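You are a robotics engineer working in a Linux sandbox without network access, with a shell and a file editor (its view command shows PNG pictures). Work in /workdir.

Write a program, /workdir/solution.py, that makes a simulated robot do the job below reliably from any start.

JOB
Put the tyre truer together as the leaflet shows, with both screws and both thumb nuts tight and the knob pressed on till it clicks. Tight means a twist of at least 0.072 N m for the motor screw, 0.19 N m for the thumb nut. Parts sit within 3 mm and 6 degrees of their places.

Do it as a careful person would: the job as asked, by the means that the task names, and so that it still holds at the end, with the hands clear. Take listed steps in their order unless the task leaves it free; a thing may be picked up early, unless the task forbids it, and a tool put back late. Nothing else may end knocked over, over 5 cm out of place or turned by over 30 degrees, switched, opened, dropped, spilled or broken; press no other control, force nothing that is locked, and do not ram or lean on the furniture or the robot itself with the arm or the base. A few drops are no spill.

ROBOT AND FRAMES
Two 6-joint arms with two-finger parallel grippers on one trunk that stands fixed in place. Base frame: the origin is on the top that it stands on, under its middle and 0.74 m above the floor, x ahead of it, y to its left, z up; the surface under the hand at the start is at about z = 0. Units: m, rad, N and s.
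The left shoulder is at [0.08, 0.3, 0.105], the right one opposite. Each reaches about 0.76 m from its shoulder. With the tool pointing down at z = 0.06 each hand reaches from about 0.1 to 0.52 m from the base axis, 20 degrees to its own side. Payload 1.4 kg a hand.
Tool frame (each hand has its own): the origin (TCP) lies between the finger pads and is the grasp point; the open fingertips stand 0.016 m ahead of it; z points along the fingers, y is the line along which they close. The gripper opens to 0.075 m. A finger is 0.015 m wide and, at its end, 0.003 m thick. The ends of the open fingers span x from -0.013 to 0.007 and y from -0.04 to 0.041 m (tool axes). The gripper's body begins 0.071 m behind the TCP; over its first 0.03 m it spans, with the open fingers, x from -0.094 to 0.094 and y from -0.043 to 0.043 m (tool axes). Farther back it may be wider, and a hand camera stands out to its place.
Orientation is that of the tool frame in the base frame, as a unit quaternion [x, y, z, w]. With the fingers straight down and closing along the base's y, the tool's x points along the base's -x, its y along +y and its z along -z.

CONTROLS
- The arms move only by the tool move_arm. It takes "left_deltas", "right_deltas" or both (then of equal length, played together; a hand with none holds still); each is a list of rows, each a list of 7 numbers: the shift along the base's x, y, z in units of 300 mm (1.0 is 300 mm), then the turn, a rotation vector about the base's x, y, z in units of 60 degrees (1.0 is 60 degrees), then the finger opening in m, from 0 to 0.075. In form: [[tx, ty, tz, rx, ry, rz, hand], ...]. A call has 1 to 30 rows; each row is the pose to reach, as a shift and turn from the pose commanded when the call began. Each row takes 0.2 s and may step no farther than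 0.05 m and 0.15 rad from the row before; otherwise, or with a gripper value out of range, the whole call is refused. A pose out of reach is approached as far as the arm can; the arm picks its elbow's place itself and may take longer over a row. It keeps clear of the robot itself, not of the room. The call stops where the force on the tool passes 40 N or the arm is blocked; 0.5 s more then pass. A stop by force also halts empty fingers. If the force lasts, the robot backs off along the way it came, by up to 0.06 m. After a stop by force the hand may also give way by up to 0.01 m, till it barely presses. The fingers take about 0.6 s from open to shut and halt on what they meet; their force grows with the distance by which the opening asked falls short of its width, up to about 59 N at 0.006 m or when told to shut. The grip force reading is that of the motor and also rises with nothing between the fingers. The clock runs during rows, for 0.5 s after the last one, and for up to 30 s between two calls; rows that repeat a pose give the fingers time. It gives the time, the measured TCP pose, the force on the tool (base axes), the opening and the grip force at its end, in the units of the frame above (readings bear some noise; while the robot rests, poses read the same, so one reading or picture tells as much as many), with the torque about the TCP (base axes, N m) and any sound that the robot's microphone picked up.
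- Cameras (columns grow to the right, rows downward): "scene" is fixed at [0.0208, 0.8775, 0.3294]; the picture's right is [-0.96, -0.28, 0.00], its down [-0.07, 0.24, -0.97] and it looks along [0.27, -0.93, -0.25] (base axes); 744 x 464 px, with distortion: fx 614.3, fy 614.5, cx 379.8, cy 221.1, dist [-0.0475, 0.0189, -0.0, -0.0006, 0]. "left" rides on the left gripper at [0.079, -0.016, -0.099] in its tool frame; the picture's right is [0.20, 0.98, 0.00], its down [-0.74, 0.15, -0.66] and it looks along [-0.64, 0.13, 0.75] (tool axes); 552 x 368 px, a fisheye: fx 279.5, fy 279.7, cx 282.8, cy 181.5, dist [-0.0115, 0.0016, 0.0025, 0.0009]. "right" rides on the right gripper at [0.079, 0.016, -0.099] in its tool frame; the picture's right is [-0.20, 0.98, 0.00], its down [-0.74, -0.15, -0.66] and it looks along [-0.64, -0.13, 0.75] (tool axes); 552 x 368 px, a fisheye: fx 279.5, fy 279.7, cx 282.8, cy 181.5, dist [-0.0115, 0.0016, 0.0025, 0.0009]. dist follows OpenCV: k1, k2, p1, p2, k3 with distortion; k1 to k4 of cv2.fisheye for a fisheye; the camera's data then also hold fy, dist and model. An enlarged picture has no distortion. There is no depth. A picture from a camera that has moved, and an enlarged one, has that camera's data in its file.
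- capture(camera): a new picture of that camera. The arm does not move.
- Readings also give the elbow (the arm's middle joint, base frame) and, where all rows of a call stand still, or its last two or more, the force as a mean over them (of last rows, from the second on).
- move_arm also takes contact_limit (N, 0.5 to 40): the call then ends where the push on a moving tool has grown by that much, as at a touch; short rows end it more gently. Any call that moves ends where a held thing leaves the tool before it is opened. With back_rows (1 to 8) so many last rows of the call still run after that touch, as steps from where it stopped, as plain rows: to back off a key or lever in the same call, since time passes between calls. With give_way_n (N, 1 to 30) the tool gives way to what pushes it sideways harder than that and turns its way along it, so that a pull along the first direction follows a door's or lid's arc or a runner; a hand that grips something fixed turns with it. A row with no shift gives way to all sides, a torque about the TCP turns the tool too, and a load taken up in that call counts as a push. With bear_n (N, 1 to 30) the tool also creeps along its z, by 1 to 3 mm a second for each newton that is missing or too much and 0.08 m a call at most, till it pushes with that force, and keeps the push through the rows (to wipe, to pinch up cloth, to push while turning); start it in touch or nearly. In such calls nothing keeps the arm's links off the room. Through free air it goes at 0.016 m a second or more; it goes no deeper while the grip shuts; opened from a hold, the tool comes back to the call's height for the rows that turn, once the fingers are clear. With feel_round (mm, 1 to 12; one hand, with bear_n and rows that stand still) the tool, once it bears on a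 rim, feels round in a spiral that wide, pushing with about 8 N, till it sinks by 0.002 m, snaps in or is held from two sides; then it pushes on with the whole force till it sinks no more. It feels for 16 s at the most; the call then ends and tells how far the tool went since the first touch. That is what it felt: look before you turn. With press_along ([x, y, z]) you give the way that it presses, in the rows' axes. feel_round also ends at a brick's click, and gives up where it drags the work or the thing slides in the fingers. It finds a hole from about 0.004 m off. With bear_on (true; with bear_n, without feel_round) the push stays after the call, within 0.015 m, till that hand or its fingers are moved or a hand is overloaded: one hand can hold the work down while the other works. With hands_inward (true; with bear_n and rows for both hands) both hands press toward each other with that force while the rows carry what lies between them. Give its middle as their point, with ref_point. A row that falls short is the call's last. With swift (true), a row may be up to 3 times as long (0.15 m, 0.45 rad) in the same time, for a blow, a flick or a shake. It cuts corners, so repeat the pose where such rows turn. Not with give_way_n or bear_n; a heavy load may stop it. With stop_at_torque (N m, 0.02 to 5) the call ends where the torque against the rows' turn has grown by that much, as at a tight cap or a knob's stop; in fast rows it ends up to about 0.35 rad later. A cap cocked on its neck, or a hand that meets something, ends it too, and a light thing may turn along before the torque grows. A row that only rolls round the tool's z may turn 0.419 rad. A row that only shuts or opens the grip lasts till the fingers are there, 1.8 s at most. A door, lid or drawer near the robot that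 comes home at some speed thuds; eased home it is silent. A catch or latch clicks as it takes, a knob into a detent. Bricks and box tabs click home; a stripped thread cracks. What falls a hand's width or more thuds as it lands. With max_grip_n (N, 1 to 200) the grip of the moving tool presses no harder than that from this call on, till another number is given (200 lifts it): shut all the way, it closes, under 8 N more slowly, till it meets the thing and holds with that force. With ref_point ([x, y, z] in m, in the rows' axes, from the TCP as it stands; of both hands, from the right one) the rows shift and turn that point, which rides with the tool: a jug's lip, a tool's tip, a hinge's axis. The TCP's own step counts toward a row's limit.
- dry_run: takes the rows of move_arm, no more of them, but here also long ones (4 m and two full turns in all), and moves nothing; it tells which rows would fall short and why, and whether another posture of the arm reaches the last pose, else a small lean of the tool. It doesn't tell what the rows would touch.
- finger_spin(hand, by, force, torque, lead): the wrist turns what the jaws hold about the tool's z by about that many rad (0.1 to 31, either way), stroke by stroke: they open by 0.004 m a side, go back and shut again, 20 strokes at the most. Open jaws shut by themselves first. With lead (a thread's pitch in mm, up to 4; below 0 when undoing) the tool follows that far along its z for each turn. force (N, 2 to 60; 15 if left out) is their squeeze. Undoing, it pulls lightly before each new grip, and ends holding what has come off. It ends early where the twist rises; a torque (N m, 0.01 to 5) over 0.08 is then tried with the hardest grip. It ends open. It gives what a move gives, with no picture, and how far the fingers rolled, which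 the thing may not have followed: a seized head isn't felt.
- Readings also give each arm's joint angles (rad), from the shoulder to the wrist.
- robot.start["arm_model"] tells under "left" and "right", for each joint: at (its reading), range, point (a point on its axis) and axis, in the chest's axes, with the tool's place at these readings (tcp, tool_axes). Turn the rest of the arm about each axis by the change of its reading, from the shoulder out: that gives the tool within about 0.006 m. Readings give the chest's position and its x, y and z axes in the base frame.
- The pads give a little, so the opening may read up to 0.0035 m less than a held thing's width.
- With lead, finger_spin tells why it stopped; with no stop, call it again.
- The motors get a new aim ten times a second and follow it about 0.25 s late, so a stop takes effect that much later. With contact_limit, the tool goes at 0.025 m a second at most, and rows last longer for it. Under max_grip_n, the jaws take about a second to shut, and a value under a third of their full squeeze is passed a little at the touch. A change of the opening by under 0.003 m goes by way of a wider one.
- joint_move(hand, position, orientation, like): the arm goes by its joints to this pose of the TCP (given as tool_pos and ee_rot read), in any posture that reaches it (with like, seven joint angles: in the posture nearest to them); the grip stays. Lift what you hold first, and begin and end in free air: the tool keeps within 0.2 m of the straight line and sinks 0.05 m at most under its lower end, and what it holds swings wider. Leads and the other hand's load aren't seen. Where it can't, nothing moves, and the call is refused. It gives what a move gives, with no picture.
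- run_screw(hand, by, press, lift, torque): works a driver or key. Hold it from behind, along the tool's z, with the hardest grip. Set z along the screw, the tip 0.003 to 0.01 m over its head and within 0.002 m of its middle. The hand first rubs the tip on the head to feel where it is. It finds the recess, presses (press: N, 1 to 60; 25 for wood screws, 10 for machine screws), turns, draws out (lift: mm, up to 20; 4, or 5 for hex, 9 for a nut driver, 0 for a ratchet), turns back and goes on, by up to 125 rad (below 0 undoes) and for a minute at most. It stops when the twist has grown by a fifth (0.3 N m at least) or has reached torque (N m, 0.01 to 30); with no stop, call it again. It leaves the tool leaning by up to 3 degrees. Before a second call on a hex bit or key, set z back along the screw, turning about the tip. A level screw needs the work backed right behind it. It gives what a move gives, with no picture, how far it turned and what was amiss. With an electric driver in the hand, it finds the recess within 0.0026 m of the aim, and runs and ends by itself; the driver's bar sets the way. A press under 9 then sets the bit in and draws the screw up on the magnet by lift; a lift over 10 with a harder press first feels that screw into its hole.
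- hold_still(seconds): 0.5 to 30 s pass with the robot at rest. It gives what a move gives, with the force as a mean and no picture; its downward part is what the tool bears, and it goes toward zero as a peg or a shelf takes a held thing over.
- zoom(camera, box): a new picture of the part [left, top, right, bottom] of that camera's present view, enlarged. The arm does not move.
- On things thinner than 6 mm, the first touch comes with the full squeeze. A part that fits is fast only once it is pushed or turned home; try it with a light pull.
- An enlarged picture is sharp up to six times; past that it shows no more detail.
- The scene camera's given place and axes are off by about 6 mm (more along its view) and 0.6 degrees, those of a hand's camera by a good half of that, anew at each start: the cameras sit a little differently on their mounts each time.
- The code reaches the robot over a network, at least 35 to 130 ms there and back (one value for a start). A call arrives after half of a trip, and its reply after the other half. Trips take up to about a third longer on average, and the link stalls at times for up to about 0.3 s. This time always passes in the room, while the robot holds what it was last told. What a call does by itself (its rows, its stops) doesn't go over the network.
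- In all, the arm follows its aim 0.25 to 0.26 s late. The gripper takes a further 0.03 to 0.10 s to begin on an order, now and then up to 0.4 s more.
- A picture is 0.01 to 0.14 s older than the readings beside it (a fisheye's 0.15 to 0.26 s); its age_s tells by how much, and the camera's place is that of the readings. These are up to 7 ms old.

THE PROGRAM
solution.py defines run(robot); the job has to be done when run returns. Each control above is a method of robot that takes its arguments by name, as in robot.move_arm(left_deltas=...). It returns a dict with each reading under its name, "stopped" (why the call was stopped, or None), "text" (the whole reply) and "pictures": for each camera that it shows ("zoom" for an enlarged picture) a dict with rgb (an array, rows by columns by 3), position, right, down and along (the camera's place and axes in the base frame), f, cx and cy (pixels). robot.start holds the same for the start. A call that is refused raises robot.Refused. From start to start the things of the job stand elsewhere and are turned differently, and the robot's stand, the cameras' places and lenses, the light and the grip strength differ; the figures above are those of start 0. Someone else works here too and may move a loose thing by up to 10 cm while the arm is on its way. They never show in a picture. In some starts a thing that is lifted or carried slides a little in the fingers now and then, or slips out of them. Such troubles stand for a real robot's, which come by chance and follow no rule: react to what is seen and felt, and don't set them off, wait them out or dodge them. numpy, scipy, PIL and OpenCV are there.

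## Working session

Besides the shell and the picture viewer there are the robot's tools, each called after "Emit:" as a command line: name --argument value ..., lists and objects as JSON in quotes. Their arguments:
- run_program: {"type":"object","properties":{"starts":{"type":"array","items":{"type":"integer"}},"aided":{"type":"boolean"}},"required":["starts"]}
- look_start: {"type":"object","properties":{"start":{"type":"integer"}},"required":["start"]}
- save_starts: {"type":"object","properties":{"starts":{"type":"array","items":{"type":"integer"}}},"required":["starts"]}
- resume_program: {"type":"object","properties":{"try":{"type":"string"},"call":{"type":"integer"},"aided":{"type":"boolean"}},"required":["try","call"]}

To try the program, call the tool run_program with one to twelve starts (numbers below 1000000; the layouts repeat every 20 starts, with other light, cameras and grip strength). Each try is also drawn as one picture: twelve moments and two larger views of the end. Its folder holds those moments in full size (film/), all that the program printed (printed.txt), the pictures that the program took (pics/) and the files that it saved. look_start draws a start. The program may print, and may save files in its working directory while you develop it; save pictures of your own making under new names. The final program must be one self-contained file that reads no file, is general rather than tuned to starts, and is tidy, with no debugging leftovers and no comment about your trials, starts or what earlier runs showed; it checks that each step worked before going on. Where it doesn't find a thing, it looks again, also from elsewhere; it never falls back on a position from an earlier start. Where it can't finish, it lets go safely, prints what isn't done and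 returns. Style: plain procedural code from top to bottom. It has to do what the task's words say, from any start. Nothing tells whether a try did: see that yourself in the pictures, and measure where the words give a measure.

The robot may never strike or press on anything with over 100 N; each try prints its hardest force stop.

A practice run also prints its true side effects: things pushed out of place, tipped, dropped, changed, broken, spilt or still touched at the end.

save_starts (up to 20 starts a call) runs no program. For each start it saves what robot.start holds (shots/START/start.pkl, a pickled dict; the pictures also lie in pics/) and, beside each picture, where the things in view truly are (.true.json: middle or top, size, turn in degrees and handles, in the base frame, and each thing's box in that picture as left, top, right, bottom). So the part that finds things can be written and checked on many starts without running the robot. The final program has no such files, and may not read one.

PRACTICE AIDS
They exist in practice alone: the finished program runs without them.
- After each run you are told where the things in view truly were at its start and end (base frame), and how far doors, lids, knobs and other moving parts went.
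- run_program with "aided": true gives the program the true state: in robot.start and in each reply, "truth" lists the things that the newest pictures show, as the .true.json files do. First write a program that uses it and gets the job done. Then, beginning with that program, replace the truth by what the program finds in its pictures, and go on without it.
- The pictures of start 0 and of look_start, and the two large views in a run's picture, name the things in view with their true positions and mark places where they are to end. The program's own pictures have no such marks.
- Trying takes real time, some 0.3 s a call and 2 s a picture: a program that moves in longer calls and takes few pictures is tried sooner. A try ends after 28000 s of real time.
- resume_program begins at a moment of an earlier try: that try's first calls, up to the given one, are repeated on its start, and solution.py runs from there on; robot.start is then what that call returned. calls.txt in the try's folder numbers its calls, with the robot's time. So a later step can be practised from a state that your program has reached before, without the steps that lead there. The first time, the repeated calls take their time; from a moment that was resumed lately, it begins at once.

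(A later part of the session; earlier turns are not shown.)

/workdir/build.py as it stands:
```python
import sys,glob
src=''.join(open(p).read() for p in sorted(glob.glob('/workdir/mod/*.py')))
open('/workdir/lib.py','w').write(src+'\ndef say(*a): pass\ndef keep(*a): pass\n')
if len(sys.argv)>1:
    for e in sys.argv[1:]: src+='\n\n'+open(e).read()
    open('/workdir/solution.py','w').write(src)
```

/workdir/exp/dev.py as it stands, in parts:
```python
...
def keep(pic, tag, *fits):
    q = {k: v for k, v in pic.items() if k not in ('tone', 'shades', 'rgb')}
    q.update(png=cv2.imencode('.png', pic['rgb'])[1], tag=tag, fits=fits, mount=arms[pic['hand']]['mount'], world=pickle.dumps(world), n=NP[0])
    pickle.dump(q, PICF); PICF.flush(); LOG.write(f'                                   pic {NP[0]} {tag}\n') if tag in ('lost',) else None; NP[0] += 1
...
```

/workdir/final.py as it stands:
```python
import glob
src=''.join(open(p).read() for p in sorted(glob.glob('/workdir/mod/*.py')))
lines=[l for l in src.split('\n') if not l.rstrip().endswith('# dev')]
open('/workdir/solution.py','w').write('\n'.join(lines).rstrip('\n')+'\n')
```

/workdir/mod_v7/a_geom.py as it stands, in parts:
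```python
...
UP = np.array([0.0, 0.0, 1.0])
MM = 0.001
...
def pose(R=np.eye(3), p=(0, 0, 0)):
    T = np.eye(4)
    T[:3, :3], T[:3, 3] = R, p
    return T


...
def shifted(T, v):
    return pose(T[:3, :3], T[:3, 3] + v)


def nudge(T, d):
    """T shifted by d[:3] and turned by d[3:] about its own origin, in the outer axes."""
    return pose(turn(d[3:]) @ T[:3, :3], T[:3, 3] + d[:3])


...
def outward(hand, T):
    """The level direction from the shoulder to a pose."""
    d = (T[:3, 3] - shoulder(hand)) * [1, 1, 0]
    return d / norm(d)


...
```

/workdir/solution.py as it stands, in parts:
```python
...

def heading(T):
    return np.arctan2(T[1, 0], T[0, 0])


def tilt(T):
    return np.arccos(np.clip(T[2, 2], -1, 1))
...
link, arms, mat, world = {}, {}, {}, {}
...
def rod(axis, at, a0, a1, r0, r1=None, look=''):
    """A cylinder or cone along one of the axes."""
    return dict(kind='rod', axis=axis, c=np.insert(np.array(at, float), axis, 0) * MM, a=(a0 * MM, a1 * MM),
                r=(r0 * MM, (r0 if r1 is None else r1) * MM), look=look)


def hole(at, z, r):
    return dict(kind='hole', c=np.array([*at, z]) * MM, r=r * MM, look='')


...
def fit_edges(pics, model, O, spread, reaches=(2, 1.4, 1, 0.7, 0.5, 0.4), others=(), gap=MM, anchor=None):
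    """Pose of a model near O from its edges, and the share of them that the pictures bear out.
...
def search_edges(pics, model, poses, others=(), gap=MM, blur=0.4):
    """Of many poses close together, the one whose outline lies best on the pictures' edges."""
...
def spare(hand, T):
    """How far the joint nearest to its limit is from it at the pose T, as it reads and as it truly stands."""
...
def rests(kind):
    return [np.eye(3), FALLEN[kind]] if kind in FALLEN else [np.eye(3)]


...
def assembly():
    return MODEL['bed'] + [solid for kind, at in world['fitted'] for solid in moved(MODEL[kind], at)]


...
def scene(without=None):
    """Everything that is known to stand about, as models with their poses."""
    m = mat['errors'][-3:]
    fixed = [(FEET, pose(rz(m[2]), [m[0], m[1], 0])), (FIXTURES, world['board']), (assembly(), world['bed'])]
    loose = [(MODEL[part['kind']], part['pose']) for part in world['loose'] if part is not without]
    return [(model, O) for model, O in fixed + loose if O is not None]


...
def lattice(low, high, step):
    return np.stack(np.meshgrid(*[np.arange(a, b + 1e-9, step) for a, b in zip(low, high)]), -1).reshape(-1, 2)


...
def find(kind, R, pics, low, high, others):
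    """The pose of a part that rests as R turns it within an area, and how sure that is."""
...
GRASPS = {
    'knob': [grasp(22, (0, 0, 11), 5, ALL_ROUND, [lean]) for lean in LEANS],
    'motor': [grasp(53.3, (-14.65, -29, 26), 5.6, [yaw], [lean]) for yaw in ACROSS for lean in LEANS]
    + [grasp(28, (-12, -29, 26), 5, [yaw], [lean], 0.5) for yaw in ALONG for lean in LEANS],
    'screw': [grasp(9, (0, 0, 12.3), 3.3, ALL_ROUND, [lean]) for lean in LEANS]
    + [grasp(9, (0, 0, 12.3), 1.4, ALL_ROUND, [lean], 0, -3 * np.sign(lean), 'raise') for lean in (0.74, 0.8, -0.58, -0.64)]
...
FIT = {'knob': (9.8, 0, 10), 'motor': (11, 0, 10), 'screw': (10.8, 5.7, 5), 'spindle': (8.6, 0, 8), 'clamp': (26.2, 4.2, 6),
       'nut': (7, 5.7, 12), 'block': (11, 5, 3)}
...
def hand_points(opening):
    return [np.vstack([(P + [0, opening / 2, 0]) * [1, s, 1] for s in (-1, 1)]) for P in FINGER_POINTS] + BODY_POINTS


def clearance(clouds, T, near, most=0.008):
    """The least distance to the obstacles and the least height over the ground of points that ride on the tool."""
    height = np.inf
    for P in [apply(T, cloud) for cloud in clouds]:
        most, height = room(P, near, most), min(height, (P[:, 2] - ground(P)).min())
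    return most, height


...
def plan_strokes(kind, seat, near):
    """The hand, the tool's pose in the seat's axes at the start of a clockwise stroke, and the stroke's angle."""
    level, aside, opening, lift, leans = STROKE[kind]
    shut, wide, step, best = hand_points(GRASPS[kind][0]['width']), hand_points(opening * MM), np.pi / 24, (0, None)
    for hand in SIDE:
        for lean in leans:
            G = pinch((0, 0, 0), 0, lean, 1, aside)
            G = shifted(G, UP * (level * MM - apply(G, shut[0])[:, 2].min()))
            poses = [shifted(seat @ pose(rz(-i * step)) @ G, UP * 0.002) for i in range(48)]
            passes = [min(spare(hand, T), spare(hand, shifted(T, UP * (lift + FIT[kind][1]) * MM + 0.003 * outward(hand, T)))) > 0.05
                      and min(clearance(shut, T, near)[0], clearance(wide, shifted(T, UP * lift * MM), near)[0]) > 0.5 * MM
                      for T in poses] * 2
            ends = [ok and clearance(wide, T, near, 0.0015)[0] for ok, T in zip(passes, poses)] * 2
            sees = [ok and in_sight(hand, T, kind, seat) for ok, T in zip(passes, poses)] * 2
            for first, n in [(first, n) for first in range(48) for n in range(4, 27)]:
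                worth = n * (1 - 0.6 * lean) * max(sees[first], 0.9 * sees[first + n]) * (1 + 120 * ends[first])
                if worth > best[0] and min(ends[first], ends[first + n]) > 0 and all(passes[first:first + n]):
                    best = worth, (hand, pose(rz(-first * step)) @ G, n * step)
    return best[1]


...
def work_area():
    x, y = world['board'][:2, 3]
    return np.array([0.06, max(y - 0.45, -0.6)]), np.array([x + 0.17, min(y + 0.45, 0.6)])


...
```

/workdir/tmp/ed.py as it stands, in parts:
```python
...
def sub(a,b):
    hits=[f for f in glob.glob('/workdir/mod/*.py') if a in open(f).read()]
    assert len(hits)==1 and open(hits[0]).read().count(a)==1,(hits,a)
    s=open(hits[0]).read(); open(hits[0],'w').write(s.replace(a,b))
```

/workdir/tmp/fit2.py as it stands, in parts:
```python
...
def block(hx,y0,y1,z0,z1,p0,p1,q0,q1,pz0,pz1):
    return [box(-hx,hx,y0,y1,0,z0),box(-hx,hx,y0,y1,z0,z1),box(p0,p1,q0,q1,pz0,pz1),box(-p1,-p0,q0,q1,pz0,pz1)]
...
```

```bash
cd /workdir; sed -n 251,530p mod/h_work.py
```

```text
        line_up(hand, raised(hand, tool_at(mouth), above[2, 3] - 0.008))
    for _ in range(2):
        line_up(hand, tool_at(mouth + 0.005))
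    study(hand, load)
    bed, usual = world['bed'], arm['lead'].copy()
    for attempt in range(24):
        seek = 0.0004 * np.sqrt(max(attempt - 3, 0)) * rz(2.4 * attempt)[:, 0]
        come_down(hand, shifted(tool_at(mouth - dip), seek), dip + 0.007)
        O, pic = study(hand, load)
        rim = shifted(world['bed'] @ at, UP * mouth)
        say('    try', attempt, offset(O, rim) * 1e3, 'F', reading(hand, 'force'))  # dev
        if O[2, 3] < rim[2, 3] - min(0.002, 0.6 * (mouth - release)):
            break
        if norm(offset(world['bed'], bed)[:3]) > 0.003 or O[2, 3] > rim[2, 3] + 0.008:
            raise Trouble(f'the {kind} has met something on its way in')
        if O[2, 3] > rim[2, 3] + 0.001 and attempt % 3 == 0:
            arm['lead'][2] = max(arm['lead'][2] - 0.002, -0.006)
        elif O[2, 3] > rim[2, 3] + 0.001:
            ray = O[:3, 3] - pic['T'][:3, 3]
            O = shifted(O, ray * (rim[2, 3] - O[2, 3]) / ray[2])
            load['held'] = load['anchor'] = inv(tool_pose(hand)) @ O
        arm['lead'] += offset(shifted(rim, seek), O) * [0.7, 0.7, 0, 0.5, 0.5, 0.5]
        arm['lead'][:2] = np.clip(arm['lead'][:2], usual[:2] - 0.006, usual[:2] + 0.006)
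    else:
        raise Trouble(f'the {kind} would not go in')
    for press in (0.002, 0.005, 0.009, 0.014):
        goal = arm['aim'].copy()
        goal[2, 3] = command(hand, tool_at(release - press))[2, 3]
        glide(hand, [goal, goal], step=0.003)
        check_load(hand)
        O, _ = study(hand, load)
        height = (O - world['bed'] @ at)[2, 3]
        say('    pushed', press, height * 1e3, 'F', reading(hand, 'force'))  # dev
        if clicked() if kind == 'knob' else height < release + 0.001 or kind in STROKE:
            break
    glide(hand, [shifted(arm['aim'], UP * (press - 0.002))] * 2)
    let_go(hand, slack)


def find_on_pins(pic, kind, at, low, high):
    """A part's pose between two heights over its seat and the share of its edges that fit; off centre only if need be."""
    model, seat, others = MODEL[kind], world['bed'] @ at, [(assembly(), world['bed'])]
    gap, free, fits = middle_of(kind, at)[1] / 25, 0.0 if kind in STROKE else 0.05, []
    for aside, doubt in ((0, 0.0), (0.0016, 0.1)):
        tries = [shifted(seat, [*xy, z]) for xy in lattice([-aside] * 2, [aside] * 2, 0.0004) for z in np.arange(low, high, 0.0003)]
        O, share = fit_edges([pic], model, search_edges([pic], model, tries, others, gap), [0.0003, 0.0003, 0.003, free, free, free / 5],
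                             (1.5, 1, 0.7, 0.5, 0.4)[2 * (free == 0):], others, gap)
        fits.append((O, share - doubt))
        if share > 0.7:
            break
    return max(fits, key=lambda fit: fit[1])


def height_over_seat(hand, part, at, low, high):
    """Measure how far a part on its pins stands over its seat, at the corner that is farthest off."""
    kind, model = part['kind'], MODEL[part['kind']]
    O = shifted(world['bed'] @ at, UP * (low + high) / 2)
    pics = close_up(hand, kind, O)
    follow_bed(pics, [(model, O)], 2)
    O, share = find_on_pins(pics[1], kind, at, low, high)
    keep(pics[1], 'seat', (MODEL[kind], O))  # dev
    say('    over seat', offset(O, world['bed'] @ at) * 1e3, round(share, 2))  # dev
    if share < 0.42:
        world['placed'] = None
        raise Trouble(f'the {kind} is not on its pins')
    part['pose'], world['released'] = O, part
    return (apply(O, span(model)) - apply(world['bed'] @ at, span(model)))[:, 2].max()


# ---------------------------------------------------------------- turning screws and nuts

# For running a part down: the squeeze (N) and the twist (N m) that ends a stroke. For drawing it tight: the angle of
# a step, the twist that it needs, and by how much the steps' noisy readings must exceed that in sum.
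TWIST = {'screw': (55, 0.1, 0.1, 0.08, 0.25), 'nut': (30, 0.15, 0.035, 0.2, 0.45)}


def twist(hand):
    return reading(hand, 'wrist_torque')[2]


def draw_tight(hand, aims, width, needed, enough):
    """Turn on step by step with the hardest grip; True once the twist has stayed over the needed one for long enough."""
    set_jaws(hand, 0, 2, max_grip_n=200)
    surplus = 0.0
    for aim in aims:
        if not glide(hand, [aim]) or not holds(hand, width):
            return False
        say('      snug', reading(hand, 'wrist_torque'), 'F', reading(hand, 'force'), 'gap', reading(hand, 'finger_gap') * 1e3, 'lag', offset(aim, read_pose(hand))[5] * 1e3)  # dev
        surplus = max(0.0, surplus + twist(hand) - needed)
        if surplus > enough:
            return True
    return False


def swing_back(hand, arc, lift):
    """Go back with open jaws, lift over the poses of a stroke, and down to the first of them."""
    back = [command(hand, shifted(T, UP * lift)) for T in arc[::-1]]
    down = [command(hand, shifted(arc[0], UP * lift * u)) for u in ((1, 0.7, 0.4, 0.2, 0, 0) if lift else (0,))]
    for _ in range(3):
        here = int(np.argmin([norm(offset(T, arms[hand]['aim'])[3:]) for T in back]))
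        if glide(hand, [back[here], *back[here:], *down]):
            return
    raise Trouble('the arm was stopped on its way')


def tighten(part, at):
    """Turn a screw or a nut down stroke by stroke, and draw it tight."""
    kind = part['kind']
    (opening, lift), height = np.array(STROKE[kind][2:4]) * MM, FIT[kind][1] * MM
    squeeze, ending, step, needed, enough = TWIST[kind]
    strokes = plan_strokes(kind, world['bed'] @ at, obstacles(scene(part)))
    if strokes is None:
        raise Trouble(f'no hand can turn the {kind}')
    hand, G, sweep = strokes
    say('strokes', hand, np.degrees(sweep), 'lean', np.arccos(-G[2, 2]), 'yaw', np.degrees(heading(world['bed'] @ at @ G @ pose(FLIP))))  # dev
    arm, press = arms[hand], 0.001 if kind == 'screw' else 0.003

    def arc(up=0.0, angles=np.linspace(0, sweep, int(sweep / 0.135) + 2)):
        rise = np.clip(height - 0.0015, -0.0005, 0.003) if kind == 'screw' else max(height, 0)
        return [shifted(world['bed'] @ at @ pose(rz(-a)) @ G, UP * (rise + up)) for a in angles]

    hover_over(hand, arc()[0], opening)
    height = height_over_seat(hand, part, at, -0.002, FIT[kind][0] * MM + 0.002)
    for _ in range(2):
        line_up(hand, arc(0.012)[0])
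    come_down(hand, arc()[0], 0.012)
    usual, heights, free, resisted = arm['lead'].copy(), [], [0.06], False
    blind_start = not in_sight(hand, arc()[0], kind, world['bed'] @ at)
    while len(heights) < 9 or heights[-9] - height > 0.0003:
        if blind_start:
            follow_bed([fix(hand)], [(MODEL[kind], part['pose'])], 2)
        else:
            height = height_over_seat(hand, part, at, height - 0.0015, height + 0.001)
        heights.append(height)
        for _ in range(3):
            error = correct(hand, arc()[0], 0.5)
            arm['lead'] = usual + np.clip(arm['lead'] - usual, -0.0025, 0.0025)
            say('    start', error * 1e3, 'lead', arms[hand]['lead'][:3] * 1e3, 'F', reading(hand, 'force'), 'lag', (read_angles(hand) - ik(hand, arm['aim'])) * 1e3)  # dev
            if norm(error[:2]) < 0.003 and -0.002 < error[2] < 0.0025:
                break
            come_down(hand, arc()[0], 0.008)
            fix(hand)
        low, stalled = height < 0.0018, len(heights) > 2 and heights[-3] - height < 0.0002
        if low and (resisted or stalled):
            aims = [command(hand, T) for T in arc(-press / 2, np.arange(step, min(sweep, 1.15), step))]
            tight, resisted = draw_tight(hand, aims, GRASPS[kind][0]['width'], np.median(free) + needed, enough), False
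            say('  snugged', tight, 'height', round(height * 1e3, 2), 'free', np.median(free))  # dev
            if tight:
                set_jaws(hand, opening, 2)
                return True
        else:
            aims = [arm['aim']] * 2 + [command(hand, T) for T in arc(-press)[1:]]
            whole = glide(hand, aims + aims[-1:], 0, max_grip_n=squeeze, stop_at_torque=ending if low else 0.3)
            resisted = not whole or twist(hand) > np.median(free) + 0.07
            free += [twist(hand)] * (not resisted)
            say('  stroke', len(heights), 'height', round(height * 1e3, 2), 'twist', reading(hand, 'wrist_torque'), 'F', reading(hand, 'force'), 'gap', reading(hand, 'finger_gap') * 1e3, reading(hand, 'finger_force'), 't', link['reply']['t'])  # dev
        set_jaws(hand, opening, 2)
        if blind_start:
            swing_back(hand, arc(lift)[::-1], 0)
            height = height_over_seat(hand, part, at, height - 0.0015, height + 0.001)
        swing_back(hand, arc(), lift)
    raise Trouble(f'the {kind} did not get tight')


# ---------------------------------------------------------------- the job

def carry(part, at):
    """Take a part to its seat, or to a place on the mat where it can be taken better."""
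    kind = part['kind']
    hand, i, (_, G, opening), (_, H, _), stage = plan(part, world['bed'] @ at)
    say('PLAN', kind, hand, i, 'stage', stage is not None and stage[:3, 3] * 1e3, 't', link['reply']['t'])  # dev
    world['choice'] = kind, hand, i
    if take(hand, part, GRASPS[kind][i]['width'], G, opening):
        load = arms[hand]['load']
        load['held'] = load['anchor'] = load['held'] @ G @ inv(H)
        if stage is not None:
            set_down(hand, stage)
        else:
            put_in(hand, at)
            world.update(placed=part, released=part)
            part.update(hand=hand, grasp=H)
    world['choice'] = None


def is_seated(part, at):
    """Look from above whether a part that needs no turning has gone all the way down."""
    kind, hand = part['kind'], part['hand']
    hover_over(hand, shifted(world['bed'] @ at @ part['grasp'], UP * FIT[kind][1] * MM), arms[hand]['jaws'])
    height = height_over_seat(hand, part, at, -0.002, FIT[kind][0] * MM + 0.002)
    return height < 0.0025 and (kind != 'knob' or clicked())


def fit(kind, at):
    """One of the leaflet's steps, or what is left to do of it."""
    for _ in range(12):
        part = world['placed'] or next((part for part in world['loose'] if part['kind'] == kind), None)
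        if part is None or missing(kind):
            raise Trouble(f'a {kind} was not found')
        if not world['placed']:
            carry(part, at)
        elif tighten(part, at) if kind in STROKE else is_seated(part, at):
            world.update(placed=None, released=None, loose=[other for other in world['loose'] if other is not part])
            world['fitted'].append((kind, at))
            return
        else:
            world['placed'] = None
    raise Trouble(f'the {kind} could not be seated')


def put_aside(hand):
    """Set the held part down where there is room for it: upright if that can be done, else as it hangs in the fingers."""
    load = arms[hand]['load']
    kind, near = load['part']['kind'], surroundings(hand)
    for R, lift in [*[(R, 0) for R in rests(kind)], (FLIP @ load['held'][:3, :3], 0.004)]:
        places = [shifted(S, UP * lift) for spot in resting_places(kind, R, ALL_ROUND[::2], near) for S in spot]
        costs = [effort(hand, S @ inv(load['held']), load['width'] + 0.011, 0.025, near) for S in places]
        if min(costs, default=np.inf) < np.inf:
            return set_down(hand, places[np.argmin(costs)])
    raise Trouble(f'there is no room to put the {kind} down')


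def free_hands():
    """Put down what the hands hold, and take them out of the way."""
    for hand, arm in arms.items():
        if arm['load']:
            put_aside(hand)
        elif not arm['parked']:
            set_jaws(hand, max(arm['jaws'], reading(hand, 'finger_gap') + 0.006))
    for hand in SIDE:
        park(hand)


def start_afresh(at):
    """Find everything anew. A part that was let go at its seat and shows nowhere else gets a second look there."""
    free_hands()
    pics, released = [pic for hand in SIDE for pic in tour(hand, VIEWS, 0.17)], world['released']
    world.update(bed=None, released=None, loose=[world['placed']] if world['placed'] else [])
    if not spot_things(pics, SURE, True):
        if released and missing(released['kind']):
            world['placed'] = released
            world['loose'].append(released)
        search_all(pics, True)
    if world['placed']:
        world['placed']['pose'] = world['bed'] @ at


def do_step(kind, at):
    for attempt in range(5):
        try:
            if attempt:
                start_afresh(at)
            return fit(kind, at)
        except (Trouble, link['robot'].Refused) as trouble:
            say('TROUBLE', trouble)  # dev
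            reason = str(trouble)
            world['failed'].append(world['choice'])
            world['choice'] = None
    raise Trouble(reason)


def run(robot):
    connect(robot)
    try:
        search_all(first_look())
        checkpoint('survey')  # dev
        for kind, at in STEPS:
            do_step(kind, at)
            checkpoint(f'step{len(world["fitted"])}')  # dev
    except (Trouble, robot.Refused) as trouble:
        print(f"Not done: {', '.join(kind for kind, _ in STEPS[len(world['fitted']):])} ({trouble}).")
    for _ in range(3):
        try:
            return free_hands()
        except (Trouble, robot.Refused) as trouble:
            print(f'The hands are not clear yet ({trouble}).')
```

```bash
cd /workdir; awk 'length>130{print FILENAME":"FNR": "length": "$0}' mod/*.py | grep -v "# dev$"; awk 'length>120' solution.py | wc -l; sed -n 480,490p solution.py; cat tmp/ed.py; cat exp/dev.py
```

```text
mod/d_parts.py:35: 131:               rod(2, (0, 0), 10.8, 13.8, 4.5, look='metal'), rod(2, (0, 0), 13.8, 15, 4.5, 3.63, 'metal'), hole((0, 0), 15, 2.88)],
mod/e_find.py:233: 132:     tries = [nudge(O, np.r_[d, 0, 0, 0, a]) for d in lattice([-0.015] * 2, [0.015] * 2, 0.0015) for a in np.linspace(-0.1, 0.1, 11)]
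mod/f_plan.py:193: 133:             passes = [min(spare(hand, T), spare(hand, shifted(T, UP * (lift + FIT[kind][1]) * MM + 0.003 * outward(hand, T)))) > 0.05
mod/g_move.py:102: 134:     lift = next(h for h in np.arange(0.012, 0.2, 0.004) if h > 0.07 or min(clearance(clouds, shifted(T, UP * h), near, 0.01)) > 0.009)
mod/g_move.py:114: 137:     up = [shifted(now, UP * (top[2, 3] - now[2, 3]))] * 2 if now[2, 3] < top[2, 3] else [pose(top[:3, :3], np.r_[top[:2, 3], now[2, 3]])]
mod/h_work.py:67: 133:             O, sure = max((find(kind, R, pics, *work_area(), scene()) for R in rests(kind)[:1 + fallen]), key=lambda found: found[1])
mod/h_work.py:107: 134:     O, share = fit_edges(pics, assembly(), world['bed'], [0.003, 0.003, 0, 0, 0, 0.03], np.geomspace(reach, 0.4, 6), others, 1.5 * MM)
mod/h_work.py:295: 132:         tries = [shifted(seat, [*xy, z]) for xy in lattice([-aside] * 2, [aside] * 2, 0.0004) for z in np.arange(low, high, 0.0003)]
mod/h_work.py:296: 137:         O, share = fit_edges([pic], model, search_edges([pic], model, tries, others, gap), [0.0003, 0.0003, 0.003, free, free, free / 5],
40
        uv = project(pic, P @ M[:, :3, :3].transpose(0, 2, 1) + M[:, None, :3, 3])
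        contrast = norm(sample(img, uv + width * normal) - sample(img, uv - width * normal))
        score += (np.sqrt(np.minimum(contrast, 0.3)) * inside(pic, uv, width + 1)).sum(1)
    return poses[int(score.argmax())]


# ---------------------------------------------------------------- the arms and where they truly are

OPEN = 0.075
FISHEYE_SIZE = (552, 368)
# Errors of one arm: joint offsets, joint sag per N m, shift and turn of its foot, shift and turn of its tool.
import glob
def sub(a,b):
    hits=[f for f in glob.glob('/workdir/mod/*.py') if a in open(f).read()]
    assert len(hits)==1 and open(hits[0]).read().count(a)==1,(hits,a)
    s=open(hits[0]).read(); open(hits[0],'w').write(s.replace(a,b))
import pickle, time, traceback, os
np.set_printoptions(precision=2, suppress=True, linewidth=200)
LOG = open('log.txt', 'w', buffering=1)
PICF = open('pics.pkl', 'wb')
T0 = time.time()
NP = [0]
def say(*a): print(round(time.time() - T0), *[round(float(x), 2) if isinstance(x, (float, np.floating)) else x for x in a], file=LOG)
def keep(pic, tag, *fits):
    q = {k: v for k, v in pic.items() if k not in ('tone', 'shades', 'rgb')}
    q.update(png=cv2.imencode('.png', pic['rgb'])[1], tag=tag, fits=fits, mount=arms[pic['hand']]['mount'], world=pickle.dumps(world), n=NP[0])
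    pickle.dump(q, PICF); PICF.flush(); LOG.write(f'                                   pic {NP[0]} {tag}\n') if tag in ('lost',) else None; NP[0] += 1
class Counting:
    def __init__(self, robot): self.robot, self.n, self.start, self.Refused = robot, 0, robot.start, robot.Refused
    def __getattr__(self, name):
        def call(**k):
            self.n += 1; return getattr(self.robot, name)(**k)
        return call
def checkpoint(name):
    r = link['robot']; r.n += 0
    link['reply'] = r.hold_still(seconds=0.5)
    pickle.dump(dict(arms=arms, mat=mat, world=world), open(name + '.pkl', 'wb')); say('CHECKPOINT', name, 'call', r.n, 't', link['reply']['t'], 'pic', NP[0], 'cpu', time.process_time())
def restore(robot, path):
    link.update(robot=robot, reply=robot.start); s = pickle.load(open(path, 'rb')); arms.update(s['arms']); mat.update(s['mat']); world.update(s['world'])
final_run = run
main = final_run
def run(robot):
    try: main(Counting(robot))
    except Exception: say(traceback.format_exc())
    say('END t', link['reply']['t'], 'cpu', time.process_time())
```

```bash
cd /workdir/tmp; cat > tidy1.py <<'EOF'
from ed import sub
sub("""              rod(2, (0, 0), 10.8, 13.8, 4.5, look='metal'), rod(2, (0, 0), 13.8, 15, 4.5, 3.63, 'metal'), hole((0, 0), 15, 2.88)],""",
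"""              rod(2, (0, 0), 10.8, 13.8, 4.5, look='metal'), rod(2, (0, 0), 13.8, 15, 4.5, 3.63, 'metal'),
              hole((0, 0), 15, 2.88)],""")
sub("""    tries = [nudge(O, np.r_[d, 0, 0, 0, a]) for d in lattice([-0.015] * 2, [0.015] * 2, 0.0015) for a in np.linspace(-0.1, 0.1, 11)]
""","""    tries = [nudge(O, np.r_[d, 0, 0, 0, a])
             for d in lattice([-0.015] * 2, [0.015] * 2, 0.0015) for a in np.linspace(-0.1, 0.1, 11)]
""")
sub("""            passes = [min(spare(hand, T), spare(hand, shifted(T, UP * (lift + FIT[kind][1]) * MM + 0.003 * outward(hand, T)))) > 0.05
""","""            passes = [min(spare(hand, T), spare(hand, shifted(T, headroom + 0.003 * outward(hand, T)))) > 0.05
""")
sub("""    shut, wide, step, best = hand_points(GRASPS[kind][0]['width']), hand_points(opening * MM), np.pi / 24, (0, None)
""","""    shut, wide = hand_points(GRASPS[kind][0]['width']), hand_points(opening * MM)
    headroom, step, best = UP * (lift + FIT[kind][1]) * MM, np.pi / 24, (0, None)
""")
sub("""    lift = next(h for h in np.arange(0.012, 0.2, 0.004) if h > 0.07 or min(clearance(clouds, shifted(T, UP * h), near, 0.01)) > 0.009)
""","""    lift = next(h for h in np.arange(0.012, 0.2, 0.004)
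                if h > 0.07 or min(clearance(clouds, shifted(T, UP * h), near, 0.01)) > 0.009)
""")
sub("""    up = [shifted(now, UP * (top[2, 3] - now[2, 3]))] * 2 if now[2, 3] < top[2, 3] else [pose(top[:3, :3], np.r_[top[:2, 3], now[2, 3]])]
""","""    if now[2, 3] < top[2, 3]:
        up = [shifted(now, UP * (top[2, 3] - now[2, 3]))] * 2
    else:
        up = [pose(top[:3, :3], np.r_[top[:2, 3], now[2, 3]])]
""")
sub("""            O, sure = max((find(kind, R, pics, *work_area(), scene()) for R in rests(kind)[:1 + fallen]), key=lambda found: found[1])
""","""            O, sure = max((find(kind, R, pics, *work_area(), scene()) for R in rests(kind)[:1 + fallen]),
                          key=lambda found: found[1])
""")
sub("""    O, share = fit_edges(pics, assembly(), world['bed'], [0.003, 0.003, 0, 0, 0, 0.03], np.geomspace(reach, 0.4, 6), others, 1.5 * MM)
""","""    spread, reaches = [0.003, 0.003, 0, 0, 0, 0.03], np.geomspace(reach, 0.4, 6)
    O, share = fit_edges(pics, assembly(), world['bed'], spread, reaches, others, 1.5 * MM)
""")
sub("""    for aside, doubt in ((0, 0.0), (0.0016, 0.1)):
        tries = [shifted(seat, [*xy, z]) for xy in lattice([-aside] * 2, [aside] * 2, 0.0004) for z in np.arange(low, high, 0.0003)]
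        O, share = fit_edges([pic], model, search_edges([pic], model, tries, others, gap), [0.0003, 0.0003, 0.003, free, free, free / 5],
                             (1.5, 1, 0.7, 0.5, 0.4)[2 * (free == 0):], others, gap)
""","""    spread, reaches = [0.0003, 0.0003, 0.003, free, free, free / 5], (1.5, 1, 0.7, 0.5, 0.4)[2 * (free == 0):]
    for aside, doubt in ((0, 0.0), (0.0016, 0.1)):
        tries = [shifted(seat, [*xy, z])
                 for xy in lattice([-aside] * 2, [aside] * 2, 0.0004) for z in np.arange(low, high, 0.0003)]
        O, share = fit_edges([pic], model, search_edges([pic], model, tries, others, gap), spread, reaches, others, gap)
""")
s=open('/workdir/mod/a_geom.py').read()
doc='''"""Put the tyre truer together: knob, motor, two screws, spindle, clamp, two thumb nuts and the abrasive block.

The hand cameras measure the arms against the grid of the cutting mat and find the parts by their colours and edges.
Each part is carried to its seat, watched on the way in and measured there; screws and nuts are turned down with the
fingers until the wrist feels them tight. After a slip or a miss, everything is looked for anew.

Poses are 4 x 4 matrices and lengths are in metres, except where a table says mm.
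"""
'''
open('/workdir/mod/a_geom.py','w').write(doc+s)
EOF
python tidy1.py; cd ..; python final.py; python - <<'EOF'
import ast,builtins,sys
src=open('/workdir/solution.py').read()
t=ast.parse(src)
# unused top-level names / undefined names
top=set()
for n in t.body:
    if isinstance(n,(ast.FunctionDef,ast.ClassDef)): top.add(n.name)
    elif isinstance(n,ast.Assign):
        for x in ast.walk(n):
            if isinstance(x,ast.Name) and isinstance(x.ctx,ast.Store): top.add(x.id)
    elif isinstance(n,(ast.Import,ast.ImportFrom)):
        for a in n.names: top.add(a.asname or a.name)
loads={x.id for x in ast.walk(t) if isinstance(x,ast.Name) and isinstance(x.ctx,ast.Load)}
print('unused top',top-loads)
for f in [n for n in t.body if isinstance(n,ast.FunctionDef)]:
    st={x.id for x in ast.walk(f) if isinstance(x,ast.Name) and isinstance(x.ctx,ast.Store)}|{a.arg for x in ast.walk(f) if isinstance(x,ast.arguments) for a in x.args+x.kwonlyargs+([x.vararg] if x.vararg else [])+([x.kwarg] if x.kwarg else [])}|{x.name for x in ast.walk(f) if isinstance(x,(ast.FunctionDef,ast.ExceptHandler)) and x.name}
    ld={x.id for x in ast.walk(f) if isinstance(x,ast.Name) and isinstance(x.ctx,ast.Load)}
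    und=ld-st-top-set(dir(builtins))
    un=st-ld-{f.name,'_'}
    if und or un: print(f.name,'undefined',und,'unused',un)
EOF
awk 'length>130' solution.py | wc -l; grep -n "say\|keep(\|checkpoint\|open(" solution.py; wc solution.py; df -h /workdir | tail -1
```

```text
unused top {'run', 'heading'}
0
7:Poses are 4 x 4 matrices and lengths are in metres, except where a table says mm.
818:    """What a pixel says for a spot of a part; 'mat' stands for the ground round it."""
 1905 12228 87165 solution.py
/dev/vda        252G  2.8G   79G   4% /
```

```bash
cd /workdir/tmp; python - <<'EOF'
from ed import sub
sub('''def heading(T):
    return np.arctan2(T[1, 0], T[0, 0])


''','')
s=open('/workdir/exp/dev.py').read()
open('/workdir/exp/dev.py','w').write('def heading(T): return np.arctan2(T[1, 0], T[0, 0])\n'+s)
s=open('/workdir/build.py').read()
s=s.replace("def keep(*a): pass\\n'","def keep(*a): pass\\ndef heading(T): return np.arctan2(T[1, 0], T[0, 0])\\n'")
open('/workdir/build.py','w').write(s)
EOF
cd ..; python build.py; python final.py; python -c "import solution; print('ok')"; rm -rf __pycache__; cp solution.py tmp/final_043.py
```

```text
ok
```

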